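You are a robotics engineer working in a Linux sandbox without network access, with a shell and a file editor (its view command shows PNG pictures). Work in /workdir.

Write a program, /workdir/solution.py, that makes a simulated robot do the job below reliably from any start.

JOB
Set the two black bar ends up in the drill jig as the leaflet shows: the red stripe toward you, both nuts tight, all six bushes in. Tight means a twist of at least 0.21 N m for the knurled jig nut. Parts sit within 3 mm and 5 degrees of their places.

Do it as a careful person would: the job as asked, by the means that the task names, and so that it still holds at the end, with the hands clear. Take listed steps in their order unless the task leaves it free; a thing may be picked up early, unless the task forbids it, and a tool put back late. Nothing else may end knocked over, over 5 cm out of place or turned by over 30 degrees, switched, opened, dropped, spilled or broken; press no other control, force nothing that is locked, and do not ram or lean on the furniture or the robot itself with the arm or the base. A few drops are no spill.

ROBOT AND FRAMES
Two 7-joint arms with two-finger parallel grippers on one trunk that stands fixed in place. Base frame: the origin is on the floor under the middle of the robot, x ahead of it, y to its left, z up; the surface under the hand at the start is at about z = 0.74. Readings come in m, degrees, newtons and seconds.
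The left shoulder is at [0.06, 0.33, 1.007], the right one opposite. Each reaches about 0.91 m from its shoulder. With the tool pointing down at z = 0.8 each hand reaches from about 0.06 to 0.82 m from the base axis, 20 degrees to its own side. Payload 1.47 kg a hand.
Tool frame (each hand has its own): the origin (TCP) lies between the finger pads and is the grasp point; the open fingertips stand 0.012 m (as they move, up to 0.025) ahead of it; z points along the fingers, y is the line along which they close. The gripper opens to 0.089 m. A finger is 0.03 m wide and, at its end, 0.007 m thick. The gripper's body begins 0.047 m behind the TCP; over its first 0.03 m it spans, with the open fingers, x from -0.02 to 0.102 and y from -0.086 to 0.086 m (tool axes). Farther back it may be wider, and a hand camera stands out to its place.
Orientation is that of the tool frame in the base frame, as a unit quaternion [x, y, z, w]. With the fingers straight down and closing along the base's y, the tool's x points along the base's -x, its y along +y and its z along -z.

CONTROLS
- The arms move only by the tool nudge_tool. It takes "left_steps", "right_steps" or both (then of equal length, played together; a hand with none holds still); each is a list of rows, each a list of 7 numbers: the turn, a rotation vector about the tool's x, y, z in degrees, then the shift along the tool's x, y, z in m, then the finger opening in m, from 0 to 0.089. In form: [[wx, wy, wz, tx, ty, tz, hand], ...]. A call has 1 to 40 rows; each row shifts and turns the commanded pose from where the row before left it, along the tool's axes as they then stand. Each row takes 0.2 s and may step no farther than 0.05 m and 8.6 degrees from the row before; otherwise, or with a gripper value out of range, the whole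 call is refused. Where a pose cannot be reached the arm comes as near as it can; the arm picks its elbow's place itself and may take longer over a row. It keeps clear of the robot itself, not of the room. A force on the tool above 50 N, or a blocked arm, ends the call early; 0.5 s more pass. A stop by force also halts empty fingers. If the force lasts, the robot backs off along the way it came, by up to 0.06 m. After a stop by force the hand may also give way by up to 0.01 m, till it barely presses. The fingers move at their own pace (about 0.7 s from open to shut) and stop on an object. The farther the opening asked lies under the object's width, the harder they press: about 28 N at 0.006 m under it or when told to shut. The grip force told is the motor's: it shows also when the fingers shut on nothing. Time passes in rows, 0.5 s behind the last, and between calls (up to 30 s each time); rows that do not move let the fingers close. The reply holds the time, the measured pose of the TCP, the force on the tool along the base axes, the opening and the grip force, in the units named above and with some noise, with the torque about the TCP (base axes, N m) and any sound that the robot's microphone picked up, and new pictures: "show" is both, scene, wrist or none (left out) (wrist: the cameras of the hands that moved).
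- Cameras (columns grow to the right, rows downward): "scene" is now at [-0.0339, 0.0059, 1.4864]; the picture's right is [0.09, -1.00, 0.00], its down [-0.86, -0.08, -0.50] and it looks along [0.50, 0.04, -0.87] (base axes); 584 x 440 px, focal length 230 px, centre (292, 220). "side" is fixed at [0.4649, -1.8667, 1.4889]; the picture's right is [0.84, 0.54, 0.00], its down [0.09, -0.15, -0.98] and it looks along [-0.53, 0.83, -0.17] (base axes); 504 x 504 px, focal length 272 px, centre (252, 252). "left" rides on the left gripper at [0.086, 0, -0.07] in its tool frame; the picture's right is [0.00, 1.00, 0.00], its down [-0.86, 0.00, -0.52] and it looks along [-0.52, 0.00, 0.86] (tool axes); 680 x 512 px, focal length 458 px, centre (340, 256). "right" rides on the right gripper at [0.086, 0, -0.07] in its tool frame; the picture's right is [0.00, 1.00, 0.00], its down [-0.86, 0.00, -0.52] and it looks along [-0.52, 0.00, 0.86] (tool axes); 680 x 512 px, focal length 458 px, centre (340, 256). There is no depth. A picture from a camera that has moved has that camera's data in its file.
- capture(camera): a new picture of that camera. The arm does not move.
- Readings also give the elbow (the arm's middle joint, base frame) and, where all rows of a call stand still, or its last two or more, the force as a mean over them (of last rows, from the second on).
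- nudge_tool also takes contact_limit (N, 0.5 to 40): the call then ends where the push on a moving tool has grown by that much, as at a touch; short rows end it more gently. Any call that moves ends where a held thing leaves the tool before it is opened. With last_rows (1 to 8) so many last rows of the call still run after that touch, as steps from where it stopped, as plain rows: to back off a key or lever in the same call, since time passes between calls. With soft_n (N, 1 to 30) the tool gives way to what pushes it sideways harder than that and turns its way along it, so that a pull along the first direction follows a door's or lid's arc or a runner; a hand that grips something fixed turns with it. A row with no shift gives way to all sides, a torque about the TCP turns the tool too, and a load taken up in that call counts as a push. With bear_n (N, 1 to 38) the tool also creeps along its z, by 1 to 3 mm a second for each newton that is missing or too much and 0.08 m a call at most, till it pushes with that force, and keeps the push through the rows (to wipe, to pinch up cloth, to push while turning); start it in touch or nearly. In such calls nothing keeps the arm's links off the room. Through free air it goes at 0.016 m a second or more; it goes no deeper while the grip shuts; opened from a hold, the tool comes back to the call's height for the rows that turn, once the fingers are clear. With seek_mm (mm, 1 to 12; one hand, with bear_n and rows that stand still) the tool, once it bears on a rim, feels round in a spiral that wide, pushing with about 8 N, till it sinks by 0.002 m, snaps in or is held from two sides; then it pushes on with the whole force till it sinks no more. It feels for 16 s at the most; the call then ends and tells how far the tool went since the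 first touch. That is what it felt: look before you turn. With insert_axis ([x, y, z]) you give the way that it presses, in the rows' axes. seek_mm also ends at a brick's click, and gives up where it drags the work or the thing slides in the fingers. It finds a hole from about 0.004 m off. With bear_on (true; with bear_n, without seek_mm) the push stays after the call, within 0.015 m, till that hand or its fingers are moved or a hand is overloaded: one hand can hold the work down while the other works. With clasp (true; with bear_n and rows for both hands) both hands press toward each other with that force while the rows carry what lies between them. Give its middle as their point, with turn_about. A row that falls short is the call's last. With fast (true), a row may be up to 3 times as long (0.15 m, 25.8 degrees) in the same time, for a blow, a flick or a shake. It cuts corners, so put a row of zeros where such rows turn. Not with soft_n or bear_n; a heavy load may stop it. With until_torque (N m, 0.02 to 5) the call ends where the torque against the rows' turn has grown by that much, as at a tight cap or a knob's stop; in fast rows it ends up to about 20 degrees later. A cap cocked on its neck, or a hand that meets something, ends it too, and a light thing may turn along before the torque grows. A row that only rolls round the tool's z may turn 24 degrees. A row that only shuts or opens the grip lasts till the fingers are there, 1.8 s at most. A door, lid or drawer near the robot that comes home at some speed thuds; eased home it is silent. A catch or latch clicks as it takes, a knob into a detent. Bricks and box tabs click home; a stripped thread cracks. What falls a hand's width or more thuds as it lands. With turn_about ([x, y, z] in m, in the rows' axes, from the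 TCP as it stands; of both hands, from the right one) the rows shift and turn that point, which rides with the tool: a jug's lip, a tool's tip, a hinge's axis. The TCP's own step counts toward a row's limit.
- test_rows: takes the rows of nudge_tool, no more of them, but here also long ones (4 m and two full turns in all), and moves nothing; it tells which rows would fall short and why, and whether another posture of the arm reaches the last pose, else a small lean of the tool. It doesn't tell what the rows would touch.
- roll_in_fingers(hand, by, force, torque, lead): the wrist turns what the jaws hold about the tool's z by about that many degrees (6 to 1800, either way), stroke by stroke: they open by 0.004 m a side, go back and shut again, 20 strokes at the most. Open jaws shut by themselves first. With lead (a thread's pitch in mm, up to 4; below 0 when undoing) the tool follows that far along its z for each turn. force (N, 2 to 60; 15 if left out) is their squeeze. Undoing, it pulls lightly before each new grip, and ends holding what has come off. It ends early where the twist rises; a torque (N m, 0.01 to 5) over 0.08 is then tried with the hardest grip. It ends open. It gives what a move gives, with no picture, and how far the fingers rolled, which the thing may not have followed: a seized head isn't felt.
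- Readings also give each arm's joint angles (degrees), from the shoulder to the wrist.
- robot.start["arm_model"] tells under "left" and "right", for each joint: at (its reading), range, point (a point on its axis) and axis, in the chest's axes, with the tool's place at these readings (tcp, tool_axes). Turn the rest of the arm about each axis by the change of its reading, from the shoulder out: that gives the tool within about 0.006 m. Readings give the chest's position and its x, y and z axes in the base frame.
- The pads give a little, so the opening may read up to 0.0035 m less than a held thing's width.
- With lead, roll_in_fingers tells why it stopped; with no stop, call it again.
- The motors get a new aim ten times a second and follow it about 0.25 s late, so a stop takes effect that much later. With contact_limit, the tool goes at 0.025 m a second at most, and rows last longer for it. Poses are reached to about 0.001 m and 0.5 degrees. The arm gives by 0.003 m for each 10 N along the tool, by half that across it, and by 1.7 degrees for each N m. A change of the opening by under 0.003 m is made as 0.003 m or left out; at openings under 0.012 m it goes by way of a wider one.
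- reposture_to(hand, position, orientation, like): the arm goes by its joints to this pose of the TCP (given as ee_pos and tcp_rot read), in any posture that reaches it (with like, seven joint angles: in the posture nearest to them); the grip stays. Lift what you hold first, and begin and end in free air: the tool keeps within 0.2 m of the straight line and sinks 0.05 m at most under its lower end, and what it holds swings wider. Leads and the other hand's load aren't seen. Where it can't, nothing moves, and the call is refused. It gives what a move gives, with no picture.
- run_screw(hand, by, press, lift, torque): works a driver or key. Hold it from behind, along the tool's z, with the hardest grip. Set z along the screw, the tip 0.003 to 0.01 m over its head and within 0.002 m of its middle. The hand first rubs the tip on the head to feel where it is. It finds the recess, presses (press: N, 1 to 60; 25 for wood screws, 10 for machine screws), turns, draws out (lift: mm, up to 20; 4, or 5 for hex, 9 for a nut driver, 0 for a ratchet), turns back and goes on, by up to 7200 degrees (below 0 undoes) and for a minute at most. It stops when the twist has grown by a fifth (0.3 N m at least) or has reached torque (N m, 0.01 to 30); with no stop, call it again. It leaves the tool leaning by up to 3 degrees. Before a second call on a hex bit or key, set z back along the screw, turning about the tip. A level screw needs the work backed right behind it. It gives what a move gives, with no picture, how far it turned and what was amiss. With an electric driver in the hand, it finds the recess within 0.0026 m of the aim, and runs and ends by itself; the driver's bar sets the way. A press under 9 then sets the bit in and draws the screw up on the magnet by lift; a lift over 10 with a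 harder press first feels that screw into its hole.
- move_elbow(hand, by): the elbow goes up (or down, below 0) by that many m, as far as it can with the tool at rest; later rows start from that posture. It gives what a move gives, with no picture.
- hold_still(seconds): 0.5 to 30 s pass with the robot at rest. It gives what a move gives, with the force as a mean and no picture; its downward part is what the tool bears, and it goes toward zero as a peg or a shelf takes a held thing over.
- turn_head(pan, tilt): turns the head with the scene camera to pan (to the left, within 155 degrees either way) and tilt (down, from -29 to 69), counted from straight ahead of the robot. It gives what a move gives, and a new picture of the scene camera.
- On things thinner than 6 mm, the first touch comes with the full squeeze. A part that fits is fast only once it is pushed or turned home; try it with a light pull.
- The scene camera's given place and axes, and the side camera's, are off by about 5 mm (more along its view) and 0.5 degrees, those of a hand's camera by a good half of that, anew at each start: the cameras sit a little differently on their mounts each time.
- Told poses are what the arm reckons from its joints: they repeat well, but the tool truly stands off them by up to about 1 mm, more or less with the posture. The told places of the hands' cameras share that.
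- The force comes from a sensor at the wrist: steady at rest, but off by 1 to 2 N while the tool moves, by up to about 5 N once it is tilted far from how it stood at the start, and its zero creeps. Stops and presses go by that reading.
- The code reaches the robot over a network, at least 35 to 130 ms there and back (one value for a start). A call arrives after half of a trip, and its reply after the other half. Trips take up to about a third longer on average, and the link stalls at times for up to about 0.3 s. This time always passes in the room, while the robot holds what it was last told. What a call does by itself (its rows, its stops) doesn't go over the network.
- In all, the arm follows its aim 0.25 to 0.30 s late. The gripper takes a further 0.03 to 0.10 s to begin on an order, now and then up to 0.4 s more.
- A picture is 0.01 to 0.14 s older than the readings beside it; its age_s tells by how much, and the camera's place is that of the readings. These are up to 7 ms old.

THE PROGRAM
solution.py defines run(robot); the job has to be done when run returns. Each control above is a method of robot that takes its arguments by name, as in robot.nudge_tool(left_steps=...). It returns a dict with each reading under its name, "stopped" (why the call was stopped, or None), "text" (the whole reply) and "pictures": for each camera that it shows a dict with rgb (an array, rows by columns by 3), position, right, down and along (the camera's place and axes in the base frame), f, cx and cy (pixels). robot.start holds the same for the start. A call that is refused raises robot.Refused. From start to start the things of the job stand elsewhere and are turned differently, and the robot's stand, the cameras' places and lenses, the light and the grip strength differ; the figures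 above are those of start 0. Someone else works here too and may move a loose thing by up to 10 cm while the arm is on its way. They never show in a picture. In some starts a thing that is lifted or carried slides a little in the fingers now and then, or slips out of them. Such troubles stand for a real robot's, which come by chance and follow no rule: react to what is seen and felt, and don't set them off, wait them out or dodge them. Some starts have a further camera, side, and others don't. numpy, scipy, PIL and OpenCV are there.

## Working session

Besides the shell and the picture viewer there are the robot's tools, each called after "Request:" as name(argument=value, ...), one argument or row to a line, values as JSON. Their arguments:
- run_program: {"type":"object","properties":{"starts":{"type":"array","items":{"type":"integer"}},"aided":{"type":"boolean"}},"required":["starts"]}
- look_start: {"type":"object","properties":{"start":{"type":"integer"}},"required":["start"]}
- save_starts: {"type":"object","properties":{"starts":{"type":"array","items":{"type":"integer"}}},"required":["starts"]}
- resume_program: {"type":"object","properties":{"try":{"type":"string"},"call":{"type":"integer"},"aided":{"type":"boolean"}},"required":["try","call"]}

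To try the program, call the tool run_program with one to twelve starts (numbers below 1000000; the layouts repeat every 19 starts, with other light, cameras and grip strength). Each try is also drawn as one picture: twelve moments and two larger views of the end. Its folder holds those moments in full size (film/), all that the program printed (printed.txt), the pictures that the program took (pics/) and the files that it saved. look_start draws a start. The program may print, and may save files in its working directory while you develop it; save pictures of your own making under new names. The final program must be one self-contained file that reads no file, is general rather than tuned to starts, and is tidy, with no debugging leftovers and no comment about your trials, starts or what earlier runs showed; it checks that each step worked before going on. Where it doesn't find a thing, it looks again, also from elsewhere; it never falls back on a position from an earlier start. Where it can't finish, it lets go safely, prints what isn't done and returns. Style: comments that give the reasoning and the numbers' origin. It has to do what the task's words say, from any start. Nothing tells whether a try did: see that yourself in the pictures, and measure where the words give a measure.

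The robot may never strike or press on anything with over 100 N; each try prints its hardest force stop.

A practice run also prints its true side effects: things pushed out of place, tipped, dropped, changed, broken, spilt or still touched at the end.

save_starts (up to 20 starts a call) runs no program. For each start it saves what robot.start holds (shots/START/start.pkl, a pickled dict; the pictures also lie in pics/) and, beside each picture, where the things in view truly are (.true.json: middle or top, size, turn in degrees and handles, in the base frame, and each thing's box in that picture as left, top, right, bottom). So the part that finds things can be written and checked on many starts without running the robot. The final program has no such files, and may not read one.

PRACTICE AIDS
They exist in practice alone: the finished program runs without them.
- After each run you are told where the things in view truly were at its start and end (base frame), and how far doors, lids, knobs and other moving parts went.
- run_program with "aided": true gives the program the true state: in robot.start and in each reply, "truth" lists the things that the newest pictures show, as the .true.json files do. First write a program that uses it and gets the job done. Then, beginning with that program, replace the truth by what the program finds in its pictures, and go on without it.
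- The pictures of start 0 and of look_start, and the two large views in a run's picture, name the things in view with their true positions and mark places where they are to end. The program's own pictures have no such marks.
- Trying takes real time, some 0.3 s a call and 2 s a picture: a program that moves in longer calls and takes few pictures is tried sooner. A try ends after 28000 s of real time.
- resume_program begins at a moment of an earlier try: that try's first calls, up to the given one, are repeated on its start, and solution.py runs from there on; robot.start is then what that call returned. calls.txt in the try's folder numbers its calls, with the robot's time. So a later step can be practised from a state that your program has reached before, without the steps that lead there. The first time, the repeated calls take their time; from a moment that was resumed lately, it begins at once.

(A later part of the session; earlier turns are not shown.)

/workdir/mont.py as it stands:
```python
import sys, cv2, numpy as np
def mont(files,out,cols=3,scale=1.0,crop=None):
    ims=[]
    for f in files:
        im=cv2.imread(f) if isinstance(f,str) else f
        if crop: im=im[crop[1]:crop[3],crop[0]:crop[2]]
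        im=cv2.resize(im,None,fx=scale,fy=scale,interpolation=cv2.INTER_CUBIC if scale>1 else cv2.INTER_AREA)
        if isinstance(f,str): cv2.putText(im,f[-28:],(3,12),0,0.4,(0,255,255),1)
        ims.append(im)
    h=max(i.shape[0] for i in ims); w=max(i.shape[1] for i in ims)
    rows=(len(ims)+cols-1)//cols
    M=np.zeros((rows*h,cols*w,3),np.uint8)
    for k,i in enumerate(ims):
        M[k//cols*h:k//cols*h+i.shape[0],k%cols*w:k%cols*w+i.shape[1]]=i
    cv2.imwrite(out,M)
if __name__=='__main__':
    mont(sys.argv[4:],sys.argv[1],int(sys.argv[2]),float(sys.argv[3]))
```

View /workdir/v/a.png

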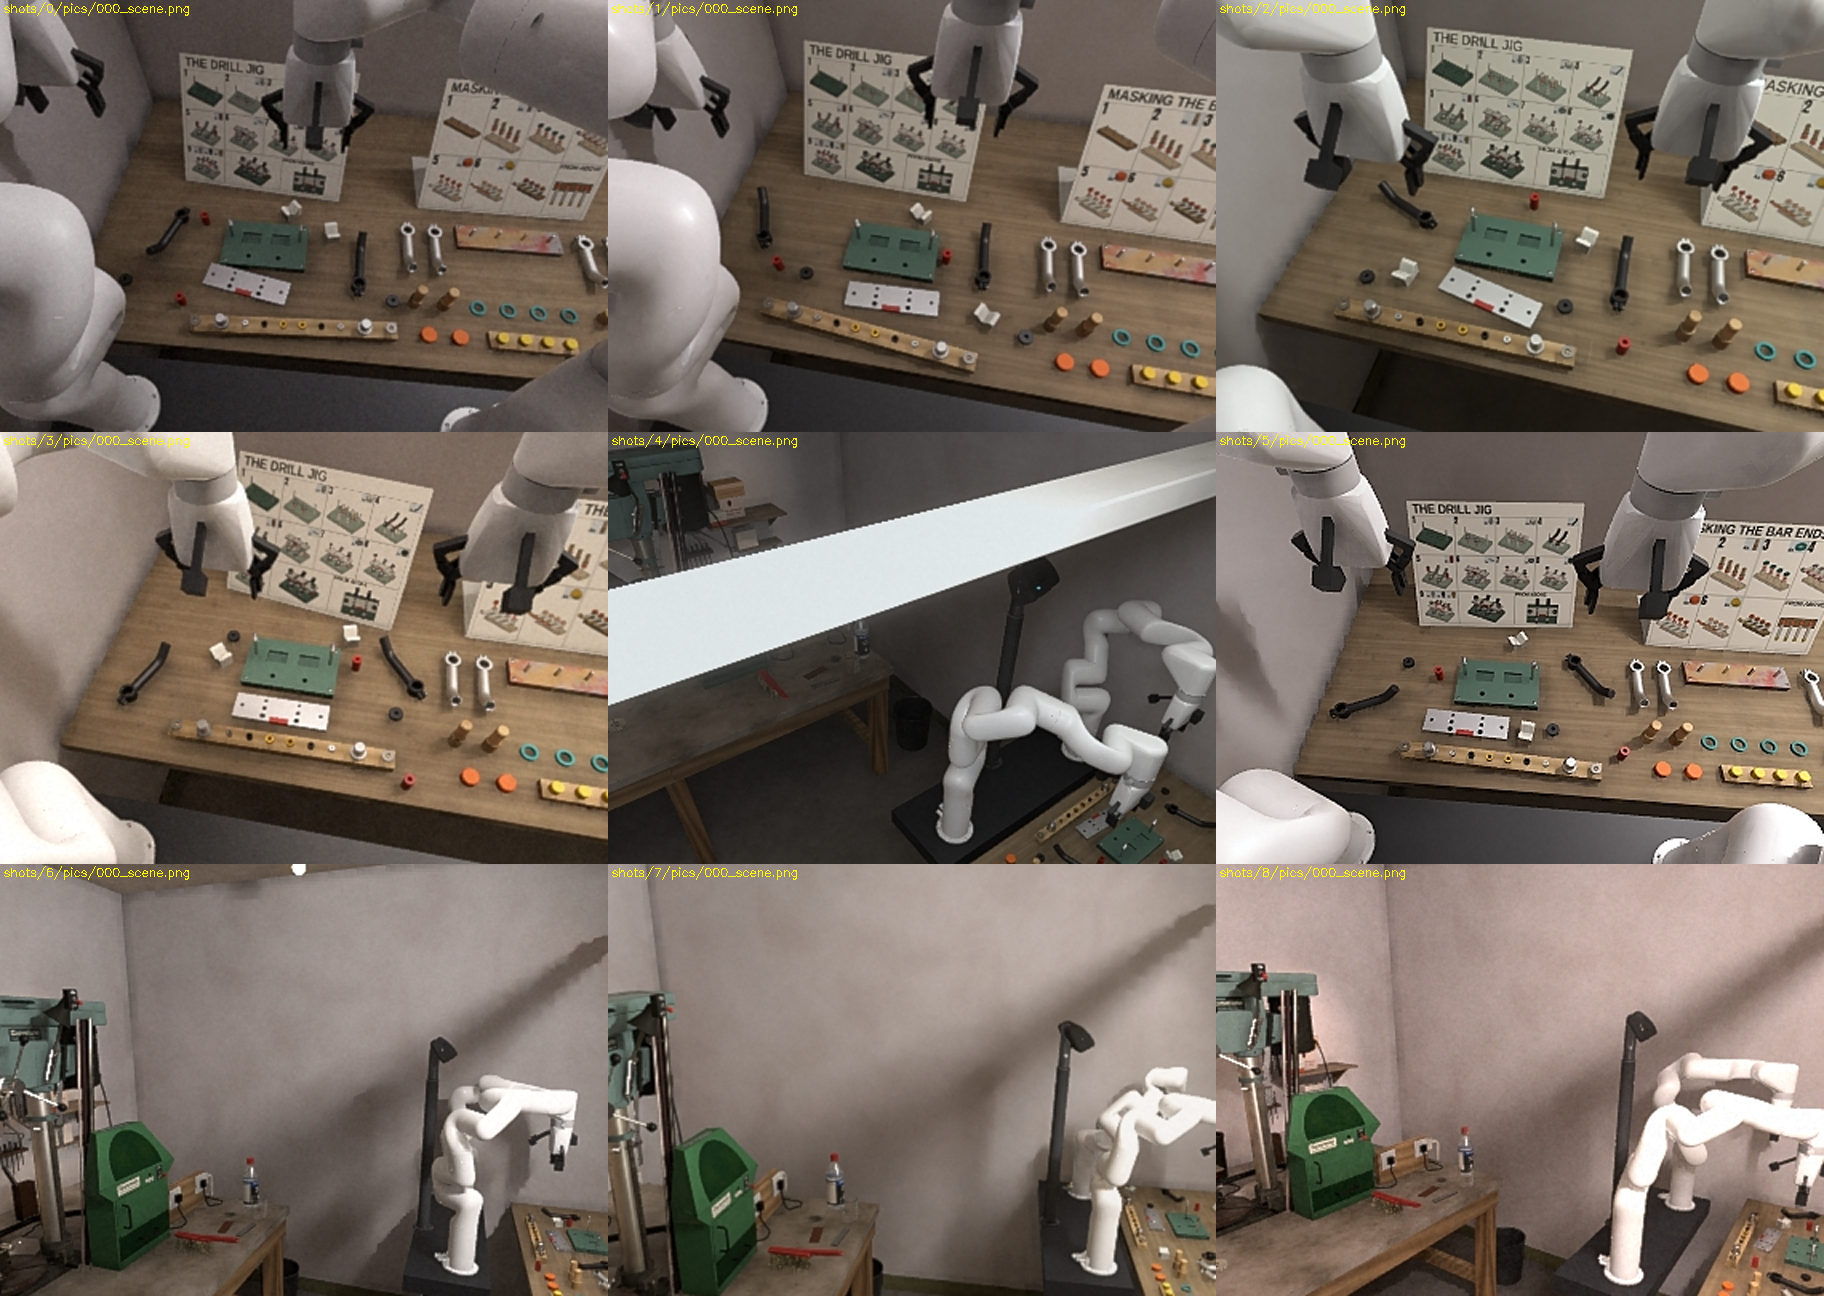

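View /workdir/v/b.png

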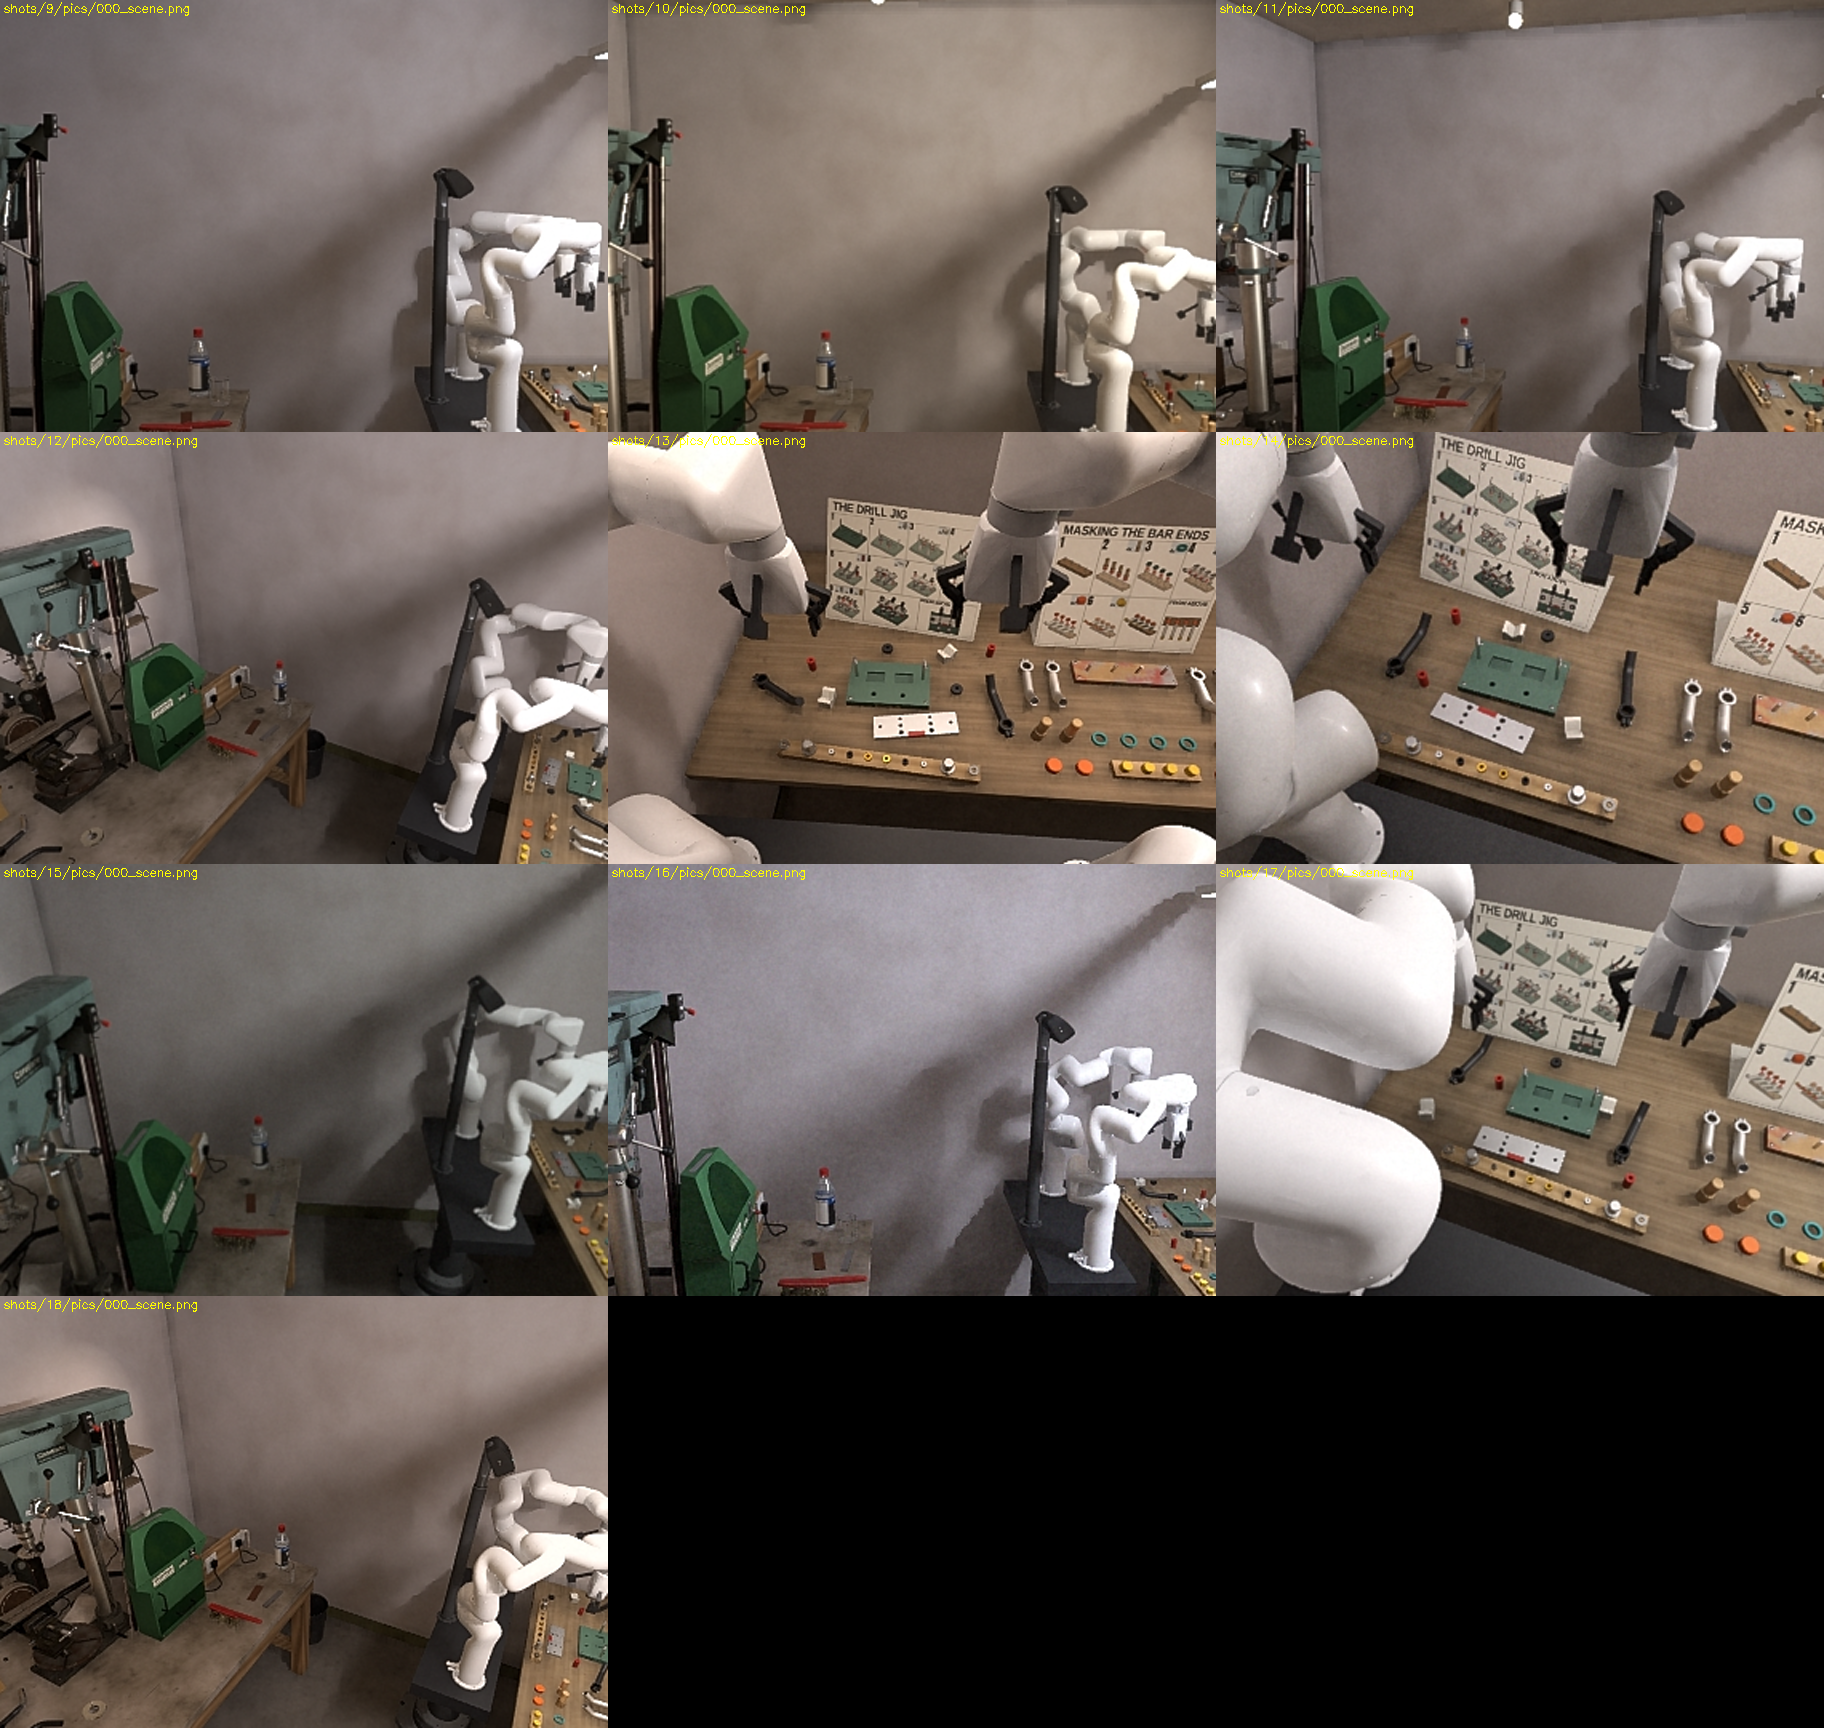

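```bash
cd /workdir; python3 -c "
import json,pickle
import numpy as np
for i in range(19):
    s=pickle.load(open(f'shots/{i}/start.pkl','rb'))
    T={}
    for c in ['scene','left','right','side']:
        try: t=json.load(open(f'shots/{i}/pics/000_{c}.true.json'))['things']
        except: continue
        for x in t: T[(x['name'],tuple(x['centre']))]=x
    print('---',i,s['left_ee_pos'],s['left_tcp_rot'],s['right_ee_pos'],s['right_tcp_rot'],s.get('head pan, tilt'),[(k,p['rgb'].shape[:2],p['f']) for k,p in s['pictures'].items()])
    print('   ',s['left_joint angles'],s['right_joint angles'])
    d={}
    for (n,c),x in T.items(): d.setdefault(n,[]).append('(%d,%d,%d)'%(round(c[0]*1000),round(c[1]*1000),x['yaw']))
    print('   '+'; '.join(n.replace('jig ','')+''.join(d[n]) for n in sorted(d) if 'bush' not in n and 'washer' not in n))
"
```

```text
--- 0 [0.4616, 0.4111, 1.1119] [0.0, 1.0, 0.0, 0.001] [0.4627, 0.0109, 1.0707] [-0.001, 1.0, 0.0, 0.0] [5.0, 60.1] [('scene', (440, 584), 230.0), ('right', (512, 680), 457.6), ('left', (512, 680), 457.6), ('side', (504, 504), 272.2)]
    [-78.5, -24.6, 52.4, 105.8, 19.3, 89.7, 151.0] [32.0, 9.9, 9.3, 87.9, -1.6, 82.3, -138.7]
   black bar end(472,349,163)(425,-117,-3); bridge plate(351,140,-101); leaflet(733,137,-95); parts block(252,25,-87); saddle(569,58,132)(509,-48,-167); sleeve(520,270,-100)(294,277,162); spigot(245,175,-87)(260,-125,-87); knurled nut(334,417,-76)(337,-191,20); stripped bar end(486,-234,-180)
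--- 1 [0.4527, 0.4462, 1.0476] [-0.001, 1.0, -0.001, 0.0] [0.4625, 0.0028, 1.11] [0.0, 1.0, 0.0, 0.0] [10.4, 59.3] [('scene', (440, 584), 244.1), ('right', (512, 680), 457.6), ('left', (512, 680), 457.6), ('side', (504, 504), 261.2)]
    [-81.2, -25.5, 53.3, 117.0, 20.6, 79.6, 145.5] [30.4, 10.1, 10.5, 81.3, -1.8, 88.8, -139.2]
   black bar end(491,427,20)(478,-94,2); bridge plate(339,88,-87); leaflet(743,167,-92); saddle(571,64,-120)(331,-108,63); sleeve(374,349,151)(458,-11,-145); spigot(266,274,-96)(236,-25,-96); knurled nut(365,284,-74)(302,-189,82); stripped bar end(486,-234,-180); wooden spindle(340,-240,-90)
--- 2 [0.3636, 0.2858, 1.0886] [0.0, 1.0, 0.001, -0.001] [0.482, -0.0863, 1.0711] [-0.001, 1.0, 0.0, 0.0] [14.5, 54.0] [('scene', (440, 584), 290.6), ('right', (512, 680), 457.6), ('left', (512, 680), 457.6), ('side', (504, 504), 264.8)]
    [47.1, -38.3, -26.2, 126.2, -15.9, 89.3, -153.7] [23.5, 1.6, 6.6, 98.0, -0.2, 80.4, -149.9]
   black bar end(607,403,65)(541,-68,0); bridge plate(431,170,-103); saddle(441,343,170)(607,12,-18); sleeve(684,138,-60)(382,-85,-49); spigot(337,363,-89)(340,63,-89)
--- 3 [0.419, 0.1959, 1.0527] [0.001, 1.0, -0.002, 0.001] [0.4304, -0.1703, 1.0768] [0.0, 1.0, 0.0, 0.001] [10.9, 58.6] [('scene', (440, 584), 261.1), ('right', (512, 680), 457.6), ('left', (512, 680), 457.6), ('side', (504, 504), 322.3)]
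    [38.5, -19.5, -15.3, 121.7, -5.0, 77.1, -154.9] [84.1, -24.8, -48.8, 113.5, -18.6, 83.8, -139.8]
   black bar end(429,415,-20)(542,-124,37); bridge plate(392,112,-90); parts block(316,98,-89); saddle(507,269,-132)(614,-8,-163); sleeve(535,-28,137)(280,-148,0); spigot(314,248,-89)(319,-52,-89); knurled nut(569,257,63)(427,-120,-170); wooden spindle(390,-240,-90)(390,-305,-90)
--- 4 [0.3756, 0.2704, 1.1073] [0.0, 1.0, 0.0, 0.0] [0.4569, -0.0741, 1.0399] [0.0, 1.0, 0.0, 0.0] None [('scene', (440, 584), 312.6), ('right', (512, 680), 457.6), ('left', (512, 680), 457.6), ('side', (504, 504), 323.7)]
    [36.0, -31.7, -17.7, 121.3, -9.2, 89.2, -159.1] [28.8, -1.4, 4.0, 106.5, 0.1, 74.9, -147.3]
   black bar end(515,370,13)(402,-106,-167); bridge plate(341,104,-94); leaflet(738,48,-97); parts block(265,78,-90); saddle(572,175,58)(567,8,-103); sleeve(568,120,14)(445,-36,135); spigot(266,-72,-90); knurled nut(396,415,85); masking cap(265,-264,-90); stripped bar end(486,-234,-180)(486,-300,-180); wooden spindle(340,-240,-90)(340,-305,-90)
--- 5 [0.3911, 0.2472, 1.1079] [0.0, 1.0, 0.0, 0.0] [0.3659, -0.1402, 1.117] [0.001, 1.0, -0.001, 0.0] [4.7, 59.3] [('scene', (440, 584), 225.4), ('right', (512, 680), 457.6), ('left', (512, 680), 457.6), ('side', (504, 504), 320.2)]
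    [20.9, -26.0, -5.1, 118.6, -2.2, 87.3, -163.6] [60.0, -24.1, -21.4, 113.8, -8.6, 88.8, -139.4]
   black bar end(376,368,-65)(492,-163,-142); bridge plate(341,123,-92); saddle(327,-16,-9)(595,20,-57); sleeve(472,208,116)(291,-229,84); spigot(261,190,-93)(248,-110,-93); knurled nut(504,294,97)(341,-76,113); stripped bar end(486,-284,-180); wooden spindle(340,-290,-90)(340,-355,-90)
--- 6 [0.4245, 0.185, 1.065] [0.0, 1.0, 0.0, 0.0] [0.3787, -0.1002, 1.1118] [0.0, 1.0, 0.0, 0.0] None [('scene', (440, 584), 298.2), ('right', (512, 680), 457.6), ('left', (512, 680), 457.6), ('side', (504, 504), 365.8)]
    [40.4, -17.7, -15.9, 118.1, -4.9, 78.9, -153.8] [50.6, -16.4, -12.3, 109.6, -3.5, 86.4, -141.0]
   black bar end(498,323,-180)(521,-180,-154); bridge plate(445,37,-85); saddle(473,230,98)(672,5,128); sleeve(521,231,74)(333,-256,-31); spigot(358,181,-91)(355,-119,-91)
--- 7 [0.4067, 0.3457, 1.0733] [0.001, 1.0, 0.0, 0.001] [0.5276, -0.0757, 1.0434] [0.001, 1.0, 0.001, 0.001] None [('scene', (440, 584), 374.4), ('right', (512, 680), 457.6), ('left', (512, 680), 457.6), ('side', (504, 504), 254.6)]
    [-101.1, -71.5, 47.6, 118.3, 50.3, 114.3, 124.3] [2.8, 11.7, 29.1, 91.6, -5.7, 78.1, -147.4]
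   black bar end(467,355,-71)(534,-186,6); bridge plate(336,100,-94); leaflet(756,96,-79); parts block(244,50,-91); saddle(287,386,25)(312,-209,87); sleeve(591,96,-49)(545,244,-163); knurled nut(347,233,106)(567,-44,-175); stripped bar end(486,-284,-180)(486,-350,-180); wooden spindle(340,-290,-90)(340,-355,-90)
--- 8 [0.378, 0.3947, 1.1059] [-0.001, 1.0, 0.001, 0.0] [0.5119, -0.0116, 1.0257] [-0.001, 1.0, 0.0, 0.0] None [('scene', (440, 584), 298.5), ('right', (512, 680), 457.6), ('left', (512, 680), 457.6), ('side', (504, 504), 459.7)]
    [-38.6, -31.5, 19.2, 121.1, 9.8, 88.9, 157.8] [16.6, 15.7, 21.8, 88.7, -6.0, 76.7, -140.9]
   black bar end(508,486,-143)(540,-94,-15); bridge plate(430,196,-97); saddle(461,367,-132)(655,6,-140); sleeve(549,389,-42); spigot(355,292,-91)(349,-8,-91); knurled nut(572,287,73)(566,-18,79); wooden spindle(440,-190,-90)
--- 9 [0.3982, 0.2362, 1.1042] [-0.001, 1.0, 0.0, 0.0] [0.3788, -0.1001, 1.1202] [-0.001, 1.0, 0.0, 0.0] None [('scene', (440, 584), 509.1), ('right', (512, 680), 457.6), ('left', (512, 680), 457.6), ('side', (504, 504), 361.0)]
    [53.4, -28.3, -27.9, 117.4, -12.8, 88.1, -151.2] [52.4, -16.2, -13.7, 107.9, -3.8, 87.8, -140.7]
   black bar end(371,309,-102)(407,-107,123); bridge plate(383,96,-94); parts block(297,81,-88); saddle(519,307,-19)(615,104,-30); sleeve(540,-16,-177)(308,-198,151); spigot(303,-69,-88); knurled nut(502,424,14)(548,-74,-92); masking cap(315,-264,-90); stripped bar end(536,-234,-180); wooden spindle(390,-240,-90)(390,-305,-90)
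--- 10 [0.3775, 0.3994, 1.1162] [0.0, 1.0, 0.0, 0.0] [0.4627, 0.0024, 1.0303] [0.0, 1.0, 0.0, 0.0] None [('scene', (440, 584), 392.1), ('right', (512, 680), 457.6), ('left', (512, 680), 457.6), ('side', (504, 504), 244.4)]
    [-39.1, -30.9, 18.7, 119.1, 9.5, 90.4, 157.2] [27.2, 8.8, 13.4, 96.2, -2.1, 75.3, -138.9]
   black bar end(505,430,-73)(525,-120,-23); bridge plate(404,430,-98); parts block(339,83,-92); saddle(563,296,-119)(538,-25,66); sleeve(423,255,-44)(394,134,-73); spigot(343,233,-92); knurled nut(600,-17,147)(622,206,-170); wooden spindle(390,-240,-90)
--- 11 [0.4299, 0.2508, 1.0266] [0.0, 1.0, 0.0, -0.001] [0.3823, -0.0848, 1.1237] [0.0, 1.0, 0.001, 0.001] None [('scene', (440, 584), 314.2), ('right', (512, 680), 457.6), ('left', (512, 680), 457.6), ('side', (504, 504), 503.0)]
    [27.0, -19.9, -12.9, 126.5, -4.5, 73.0, -163.8] [42.9, -13.4, -4.8, 105.2, -1.1, 88.0, -141.8]
   black bar end(486,318,164)(521,-222,-177); bridge plate(421,103,-93); saddle(537,213,46)(680,89,-119); sleeve(648,199,-133)(665,-18,-149); spigot(338,-49,-90); knurled nut(526,-94,112)
--- 12 [0.3646, 0.2862, 1.1095] [-0.001, 1.0, 0.0, 0.001] [0.4609, -0.0427, 1.0269] [0.0, 1.0, 0.0, 0.0] None [('scene', (440, 584), 273.5), ('right', (512, 680), 457.6), ('left', (512, 680), 457.6), ('side', (504, 504), 323.4)]
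    [48.0, -37.7, -26.1, 122.3, -15.6, 92.3, -153.8] [29.5, 2.8, 6.3, 103.8, -0.3, 73.4, -144.2]
   black bar end(393,447,-113)(539,-77,164); bridge plate(379,159,-96); saddle(444,308,-89)(509,2,-42); sleeve(602,155,-104)(614,79,-156); spigot(301,333,-91)(297,33,-91)
--- 13 [0.4063, 0.2219, 1.0449] [-0.001, 1.0, 0.0, -0.001] [0.3772, -0.105, 1.1121] [0.0, 1.0, 0.0, 0.0] [3.5, 57.0] [('scene', (440, 584), 231.0), ('right', (512, 680), 457.6), ('left', (512, 680), 457.6), ('side', (504, 504), 427.5)]
    [27.5, -22.8, -8.5, 126.3, -3.3, 76.5, -159.4] [46.5, -17.0, -9.2, 110.2, -2.7, 86.5, -142.1]
   black bar end(465,327,-121)(459,-204,14); bridge plate(396,-10,-82); saddle(454,206,171)(613,-83,131); sleeve(552,262,-85)(628,-198,108); spigot(310,219,-95)(287,-80,-95); knurled nut(623,74,-29)(503,-107,42)
--- 14 [0.4097, 0.4289, 1.025] [0.0, 1.0, 0.0, 0.0] [0.3901, 0.0381, 1.1218] [0.001, 1.0, 0.0, 0.001] [18.3, 59.3] [('scene', (440, 584), 278.3), ('right', (512, 680), 457.6), ('left', (512, 680), 457.6), ('side', (504, 504), 270.0)]
    [-53.7, -26.7, 31.4, 128.9, 14.1, 74.9, 151.1] [43.9, 4.4, 4.5, 86.3, -0.4, 89.2, -131.5]
   black bar end(461,392,-7)(496,-62,7); bridge plate(338,189,83); parts block(243,134,-90); saddle(566,196,-85)(371,19,21); sleeve(565,329,-24)(391,332,2); spigot(242,284,-90)(243,-16,-90); knurled nut(579,124,-24); wooden spindle(340,-190,-90)
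--- 15 [0.3882, 0.2519, 1.0782] [-0.001, 1.0, 0.0, 0.0] [0.3787, -0.0984, 1.0689] [-0.001, 1.0, -0.002, 0.0] None [('scene', (440, 584), 321.6), ('right', (512, 680), 457.6), ('left', (512, 680), 457.6), ('side', (504, 504), 458.3)]
    [17.6, -27.5, -3.2, 124.6, -1.5, 82.8, -164.9] [49.8, -16.9, -11.7, 117.1, -3.6, 79.6, -140.9]
   black bar end(552,347,-170)(476,-152,7); bridge plate(447,73,-91); saddle(530,268,102)(379,-222,-2); sleeve(687,128,-57)(443,-96,27); spigot(349,244,-92)(341,-56,-92)
--- 16 [0.3757, 0.2704, 1.1212] [-0.001, 1.0, 0.0, 0.0] [0.3663, -0.1378, 1.0991] [-0.001, 1.0, 0.0, 0.0] None [('scene', (440, 584), 407.1), ('right', (512, 680), 457.6), ('left', (512, 680), 457.6), ('side', (504, 504), 323.0)]
    [-61.0, -48.3, 41.2, 116.4, 30.2, 102.0, 156.2] [61.9, -24.6, -23.0, 116.9, -9.4, 86.0, -138.5]
   black bar end(507,249,163)(537,-128,-2); bridge plate(434,45,84); saddle(482,403,10)(662,162,180); sleeve(710,251,-109)(389,-212,-103); spigot(353,254,-90)(355,-46,-90)
--- 17 [0.4361, 0.3088, 1.0158] [-0.002, 1.0, 0.0, 0.001] [0.462, -0.0274, 1.069] [0.0, 1.0, 0.0, 0.0] [20.1, 58.3] [('scene', (440, 584), 242.4), ('right', (512, 680), 457.6), ('left', (512, 680), 457.6), ('side', (504, 504), 264.5)]
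    [-64.4, -37.6, 53.2, 126.7, 29.8, 79.5, 156.4] [26.7, 4.8, 10.9, 94.6, -0.9, 80.7, -142.4]
   black bar end(561,344,-15)(485,-73,-10); bridge plate(364,149,-90); parts block(292,81,-92); saddle(387,383,-159)(534,-7,-1); sleeve(364,-88,162)(516,253,87); spigot(298,231,-92)(286,-69,-92); knurled nut(520,472,-25)(630,144,150); stripped bar end(536,-234,-180); wooden spindle(390,-240,-90)
--- 18 [0.4207, 0.3724, 1.0279] [0.0, 1.0, 0.0, 0.0] [0.3827, -0.0824, 1.0768] [0.0, 1.0, 0.0, 0.0] None [('scene', (440, 584), 285.4), ('right', (512, 680), 457.6), ('left', (512, 680), 457.6), ('side', (504, 504), 440.5)]
    [-48.9, -28.2, 34.6, 128.4, 16.0, 75.9, 158.3] [46.2, -14.1, -7.5, 113.5, -1.9, 80.5, -140.8]
   black bar end(545,411,-125)(521,-101,77); bridge plate(357,62,-92); leaflet(766,175,-87); parts block(288,105,-90); saddle(418,422,104)(614,-94,-166); sleeve(448,319,129)(435,-57,71); knurled nut(616,118,-38); masking cap(315,-264,-90)(315,-330,-90); stripped bar end(536,-234,-180)(536,-300,-180); wooden spindle(390,-240,-90)(390,-305,-90)
```

```bash
cd /workdir; python3 -c "
import json,pickle,glob
S={}
for f in glob.glob('shots/*/pics/*.true.json'):
    for x in json.load(open(f))['things']:
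        S.setdefault(x['name'],set()).add((tuple(x['size']),x['tilt'],tuple(x['foot_top_z']),x['centre'][2],tuple(k for k in x if k not in ('name','centre','size','yaw','tilt','foot_top_z','box'))))
for k,v in S.items(): print(k,v)
"; python3 -c "
import pickle
s=pickle.load(open('/workdir/shots/4/start.pkl','rb'))
print(s['text']); print(s.keys())
"
```

```text
jig bridge plate {((0.194, 0.056, 0.012), 0, (0.74, 0.752), 0.746, ())}
jig spigot {((0.03, 0.03, 0.048), 0, (0.746, 0.794), 0.77, ())}
jig saddle {((0.044, 0.03, 0.028), 0, (0.74, 0.768), 0.754, ())}
black bar end {((0.167, 0.033, 0.048), 1, (0.738, 0.788), 0.763, ())}
jig sleeve {((0.02, 0.02, 0.035), 0, (0.74, 0.775), 0.757, ())}
thick washer {((0.023, 0.023, 0.005), 0, (0.77, 0.775), 0.772, ())}
knurled jig nut {((0.03, 0.03, 0.017), 0, (0.74, 0.757), 0.748, ())}
wooden spindle {((0.028, 0.028, 0.072), 0, (0.74, 0.812), 0.776, ())}
jig parts block {((0.44, 0.036, 0.034), 0, (0.74, 0.774), 0.757, ())}
large drill bush {((0.016, 0.016, 0.022), 0, (0.751, 0.773), 0.762, ())}
middle drill bush {((0.014, 0.014, 0.022), 0, (0.751, 0.773), 0.762, ())}
small drill bush {((0.012, 0.012, 0.022), 0, (0.751, 0.773), 0.762, ())}
stripped bar end {((0.09, 0.033, 0.132), 51, (0.685, 0.837), 0.761, ())}
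masking cap {((0.033, 0.033, 0.016), 0, (0.74, 0.756), 0.748, ())}
jig leaflet {((0.42, 0.193, 0.265), 0, (0.74, 1.005), 0.873, ())}
time: 0.0
left_ee_pos: [0.3756, 0.2704, 1.1073]
left_tcp_rot: [0.0, 1.0, 0.0, 0.0]
left_force: [0.0, 0.0, 0.0]
left_ft_torque: [0.0, 0.0, 0.0]
left_width: 0.0889
left_gripper_force: 0.0
left_joint angles: [36.0, -31.7, -17.7, 121.3, -9.2, 89.2, -159.1]
left_elbow: [-0.0209, 0.408, 1.283]
right_ee_pos: [0.4569, -0.0741, 1.0399]
right_tcp_rot: [0.0, 1.0, 0.0, 0.0]
right_force: [0.0, 0.0, 0.0]
right_ft_torque: [0.0, 0.0, 0.0]
right_width: 0.0889
right_gripper_force: 0.0
right_joint angles: [28.8, -1.4, 4.0, 106.5, 0.1, 74.9, -147.3]
right_elbow: [0.0981, -0.3048, 1.3009]
chest position: [0.0001, -0.0002, 1.0069]
chest axes: [[1.0, 0.0004, 0.0], [-0.0004, 1.0, 0.0], [0.0, 0.0, 1.0]]
dict_keys(['stopped', 'text', 'time', 'left_ee_pos', 'left_tcp_rot', 'left_force', 'left_ft_torque', 'left_width', 'left_gripper_force', 'left_joint angles', 'left_elbow', 'right_ee_pos', 'right_tcp_rot', 'right_force', 'right_ft_torque', 'right_width', 'right_gripper_force', 'right_joint angles', 'right_elbow', 'chest position', 'chest axes', 'pictures', 'arm_model'])
```

```bash
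cd /workdir; cat > base.py <<'E'
import numpy as np, pickle, cv2
from scipy.spatial.transform import Rotation as Rot
DOWN=np.diag([-1.,1.,-1.])
def Rz(a): return Rot.from_euler('z',a,degrees=True).as_matrix()
def Ry(a): return Rot.from_euler('y',a,degrees=True).as_matrix()
def Rx(a): return Rot.from_euler('x',a,degrees=True).as_matrix()
def down(yaw=0,pitch=0): return Rz(yaw)@Ry(-pitch)@DOWN
CAM=np.array([0.086,0,-0.07]); ALONG=np.array([-0.5176,0,0.8556])
class X:
    def __init__(s,robot):
        s.r=robot; s.last=robot.start; s.w={'left':0.089,'right':0.089}; s.n=0
    def pose(s,h):
        return np.array(s.last[h+'_ee_pos']),Rot.from_quat(s.last[h+'_tcp_rot']).as_matrix()
    def rows(s,p0,R0,p1,R1,w,step=0.04,ang=8):
        rv=Rot.from_matrix(R0.T@R1).as_rotvec(degrees=True)
        n=max(1,int(np.ceil(max(np.linalg.norm(p1-p0)/step,np.linalg.norm(rv)/ang))))
        out=[];R=R0
        for i in range(n):
            out.append(list(rv/n)+list(R.T@(p1-p0)/n)+[w])
            R=R@Rot.from_rotvec(rv/n,degrees=True).as_matrix()
        return [[float(v) for v in r] for r in out]
    def go(s,h,p,R=None,w=None,step=0.04,ang=8,**kw):
        p0,R0=s.pose(h)
        if R is None: R=R0
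        if w is not None: s.w[h]=w
        rows=s.rows(p0,R0,np.array(p,float),R,s.w[h],step,ang)
        for i in range(0,len(rows),40):
            s.last=s.r.nudge_tool(**{h+'_steps':rows[i:i+40]},**kw)
        p1,R1=s.pose(h)
        print(h,'go',np.round(p,4),'err',np.round((p1-p)*1000,1),np.round(Rot.from_matrix(R1@R.T).as_rotvec(degrees=True),2),'F',s.last[h+'_force'],'w',s.last[h+'_width'],s.last['stopped'],s.last[h+'_joint angles'])
        return s.last
    def snap(s,h,name):
        r=s.r.capture(camera=h)
        pic=r['pictures'][h]
        pic=dict(pic); pic['tcp']=s.pose(h) if h in('left','right') else None; pic['truth']=r.get('truth')
        pickle.dump(pic,open(name+'.pkl','wb'))
        cv2.imwrite(name+'.png',pic['rgb'][:,:,::-1])
        return pic
    def look(s,h,target,dist,yaw=0,pitch=0,name=None):
        R=down(yaw,pitch)
        p=np.array(target)-R@(CAM+ALONG*dist)
        s.go(h,p,R)
        return s.snap(h,name)
E
cat base.py > solution.py; cat >> solution.py <<'E'
def run(robot):
    x=X(robot)
    print(robot.start['truth'])
    x.go('left',[0.35,0.42,1.1])
    c=np.array([0.733,0.137,0.873]); yaw=-5
    u=Rz(yaw)@np.array([0,1,0]); v=Rz(yaw)@np.array([0.34,0,0.94])
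    c=c-Rz(yaw)@np.array([0.048,0,0])
    x.look('right',c,0.36,yaw,39,'L_all')
    for i,b in enumerate([0.07,-0.01,-0.08]):
        for j,a in enumerate([0.15,0.05,-0.05,-0.15]):
            x.look('right',c+a*u+b*v+0.02*v*0,0.17,yaw,30 if i<2 else 20,f'L_{i}_{j}')
    print(x.last['text'])
E
```

```text
(no output)
```

Request:
run_program(
  starts=[0],
  aided=true,
)

```text
start 0: the program ran to its end; ended at 24 s after 27 calls; force stops 0; side effects: none; picture: runs/002_start0/film.png
truly, at the start (base frame, m): jig bridge plate middle [0.351, 0.14, 0.746], turned -101.0 degrees; jig spigot middle [0.245, 0.175, 0.77], turned -87.0 degrees; jig saddle middle [0.569, 0.058, 0.754], turned 132.0 degrees; black bar end middle [0.472, 0.349, 0.763], turned 163.0 degrees; jig sleeve middle [0.52, 0.27, 0.757], turned -100.0 degrees; thick washer middle [0.242, 0.23, 0.772], turned -87.0 degrees; jig spigot middle [0.26, -0.125, 0.77], turned -87.0 degrees; jig saddle middle [0.509, -0.048, 0.754], turned -167.0 degrees; black bar end middle [0.425, -0.117, 0.763], turned -3.0 degrees; jig sleeve middle [0.294, 0.277, 0.757], turned 162.0 degrees; thick washer middle [0.263, -0.179, 0.772], turned -87.0 degrees; knurled jig nut middle [0.334, 0.417, 0.748], turned -76.0 degrees; knurled jig nut middle [0.337, -0.191, 0.748], turned 20.0 degrees; jig parts block middle [0.252, 0.025, 0.757], turned -87.0 degrees; jig leaflet middle [0.733, 0.137, 0.873], turned -95.0 degrees; stripped bar end middle [0.486, -0.234, 0.761], turned -180.0 degrees
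truly, at the end (base frame, m): jig bridge plate middle [0.351, 0.14, 0.746], turned -101.0 degrees; jig spigot middle [0.245, 0.175, 0.77], turned -87.0 degrees; jig saddle middle [0.569, 0.058, 0.754], turned 132.0 degrees; black bar end middle [0.472, 0.349, 0.763], turned 163.0 degrees; jig sleeve middle [0.52, 0.27, 0.757], turned -100.0 degrees; thick washer middle [0.242, 0.23, 0.772], turned -87.0 degrees; jig spigot middle [0.26, -0.125, 0.77], turned -87.0 degrees; jig saddle middle [0.509, -0.048, 0.754], turned -167.0 degrees; black bar end middle [0.425, -0.117, 0.763], turned -3.0 degrees; jig sleeve middle [0.294, 0.277, 0.757], turned 162.0 degrees; thick washer middle [0.263, -0.179, 0.772], turned -87.0 degrees; knurled jig nut middle [0.334, 0.417, 0.748], turned -76.0 degrees; knurled jig nut middle [0.337, -0.191, 0.748], turned 20.0 degrees; jig leaflet middle [0.733, 0.137, 0.873], turned -95.0 degrees; stripped bar end middle [0.486, -0.234, 0.761], turned -180.0 degrees; stripped bar end middle [0.486, -0.3, 0.761], turned -180.0 degrees
, 78.2, -115.4]
right go [0.6739 0.1924 1.0031] err [-83.7  40.2  -3.9] [-0.18 -3.63 -0.23] F [0.0, -0.1, 0.0] w 0.0888 None [53.4, 65.5, 9.0, 20.0, -38.1, 78.7, -116.5]
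right go [0.6652 0.0927 1.0031] err [-1.6  2.6  1.2] [0.05 0.06 0.38] F [-0.7, 0.4, 0.2] w 0.0888 None [33.2, 40.0, 12.4, 63.4, -34.1, 59.5, -121.0]
right go [ 0.6565 -0.0069  1.0031] err [ 0.9 -0.9 -0.1] [-0.03 -0.05  0.24] F [-0.3, 0.0, 0.0] w 0.0888 None [22.3, 24.0, 13.0, 89.0, -32.2, 47.4, -124.3]
right go [0.6556 0.2943 0.9279] err [   1.3 -113.6   26.8] [-0.11 -0.04 -0.37] F [-0.2, 0.0, -0.1] w 0.0888 None [45.6, 69.8, 9.7, 18.5, -34.0, 74.7, -123.0]
right go [0.6469 0.1947 0.9279] err [-0.8 -0.1 -1.4] [-0.11  0.07  0.1 ] F [-0.4, 0.2, -0.5] w 0.0888 None [45.9, 64.3, 7.3, 32.8, -33.0, 67.2, -118.4]
right go [0.6381 0.0951 0.9279] err [1.2 0.6 0.3] [-0.11 -0.04  0.1 ] F [-0.1, -0.1, 0.3] w 0.0888 None [35.7, 37.9, 8.0, 78.3, -36.2, 47.9, -113.1]
right go [ 0.6294 -0.0045  0.9279] err [-0.2 -0.8  0.6] [-0.03 -0.05  0.24] F [-0.1, -0.3, -0.1] w 0.0888 None [27.0, 23.7, 7.5, 100.7, -36.9, 36.8, -115.6]
right go [0.6436 0.2954 0.868 ] err [  -5.1 -104.    21.4] [-0.16 -3.45 -0.24] F [-0.3, 0.0, 0.0] w 0.0888 None [45.7, 73.4, 8.7, 19.9, -27.7, 73.5, -122.7]
right go [0.6349 0.1958 0.868 ] err [ 2.  -4.4 16.6] [-0.15 -2.75 -0.13] F [-0.3, -0.1, -0.2] w 0.0888 None [45.6, 73.4, 8.9, 20.3, -27.5, 73.5, -122.7]
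right go [0.6262 0.0962 0.868 ] err [-0.6 -0.2 -0.7] [0.3  0.27 0.04] F [0.0, -0.4, -0.3] w 0.0888 None [30.9, 44.0, 14.0, 75.5, -30.7, 50.6, -117.6]
right go [ 0.6174 -0.0035  0.868 ] err [ 0.8  1.1 -0. ] [-0.18  0.06  0.08] F [-0.2, -0.1, -0.1] w 0.0888 None [21.1, 30.9, 14.3, 97.4, -30.9, 40.5, -121.0]
time: 24.2
left_ee_pos: [0.3502, 0.4199, 1.0999]
left_tcp_rot: [0.0, 1.0, 0.001, 0.001]
left_force: [0.1, -0.3, -0.1]
left_ft_torque: [0.06, 0.01, 0.0]
left_width: 0.0888
left_gripper_force: 0.0
left_joint angles: [-68.9, -43.2, 32.5, 124.1, 21.6, 93.9, 137.6]
left_elbow: [0.0261, 0.163, 1.2511]
right_ee_pos: [0.6182, -0.0024, 0.868]
right_tcp_rot: [0.042, 0.984, -0.009, 0.173]
right_force: [-0.2, -0.1, -0.1]
right_ft_torque: [0.0, -0.02, 0.01]
right_width: 0.0888
right_gripper_force: 0.0
right_joint angles: [21.1, 30.9, 14.3, 97.4, -30.9, 40.5, -121.0]
right_elbow: [0.2361, -0.2479, 1.232]
right joints allow a turn about the tool's z of: [350.0, -60.0]
chest position: [-0.0, 0.0001, 1.0069]
chest axes: [[1.0, 0.0, 0.0], [0.0, 1.0, 0.0], [0.0, 0.0, 1.0]]
head pan, tilt: [5.0, 60.1]
```

```bash
cd /workdir; ls runs/002_start0 runs/002_start0/*/; cat runs/002_start0/calls.txt | head -8; python3 -c "
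from mont import *
import glob
fs=sorted(glob.glob('runs/002_start0/L_?_?.png'))
ims=[cv2.rotate(cv2.imread(f),cv2.ROTATE_180) for f in fs]
mont(ims[0:4],'v/a.png',2,1.3)
mont(ims[4:8],'v/b.png',2,1.3)
mont(ims[8:12],'v/c.png',2,1.3)
cv2.imwrite('v/d.png',cv2.resize(cv2.rotate(cv2.imread('runs/002_start0/L_all.png'),cv2.ROTATE_180),None,fx=2,fy=2,interpolation=cv2.INTER_CUBIC))
"
```

```text
runs/002_start0:
L_0_0.pkl
L_0_0.png
L_0_1.pkl
L_0_1.png
L_0_2.pkl
L_0_2.png
L_0_3.pkl
L_0_3.png
L_1_0.pkl
L_1_0.png
L_1_1.pkl
L_1_1.png
L_1_2.pkl
L_1_2.png
L_1_3.pkl
L_1_3.png
L_2_0.pkl
L_2_0.png
L_2_1.pkl
L_2_1.png
L_2_2.pkl
L_2_2.png
L_2_3.pkl
L_2_3.png
L_all.pkl
L_all.png
calls.txt
film
film.png
pics
printed.txt
solution.py

runs/002_start0/film/:
00_0s.png
01_0s.png
02_6s.png
03_6s.png
04_6s.png
05_12s.png
06_12s.png
07_20s.png
08_20s.png
09_20s.png
10_24s.png
11_24s.png

runs/002_start0/pics/:
000_left.json
000_left.png
000_right.json
000_right.png
000_scene.json
000_scene.png
000_side.json
000_side.png
003_right.json
003_right.png
006_right.json
006_right.png
008_right.json
008_right.png
010_right.json
010_right.png
012_right.json
012_right.png
015_right.json
015_right.png
017_right.json
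017_right.png
019_right.json
019_right.png
021_right.json
021_right.png
024_right.json
024_right.png
026_right.json
026_right.png
028_right.json
028_right.png
030_right.json
030_right.png
1 1.2 s nudge_tool
2 3.6 s nudge_tool
3 3.6 s capture
4 6.2 s nudge_tool
5 6.3 s capture
6 7.2 s nudge_tool
7 7.3 s capture
8 8.8 s nudge_tool
```

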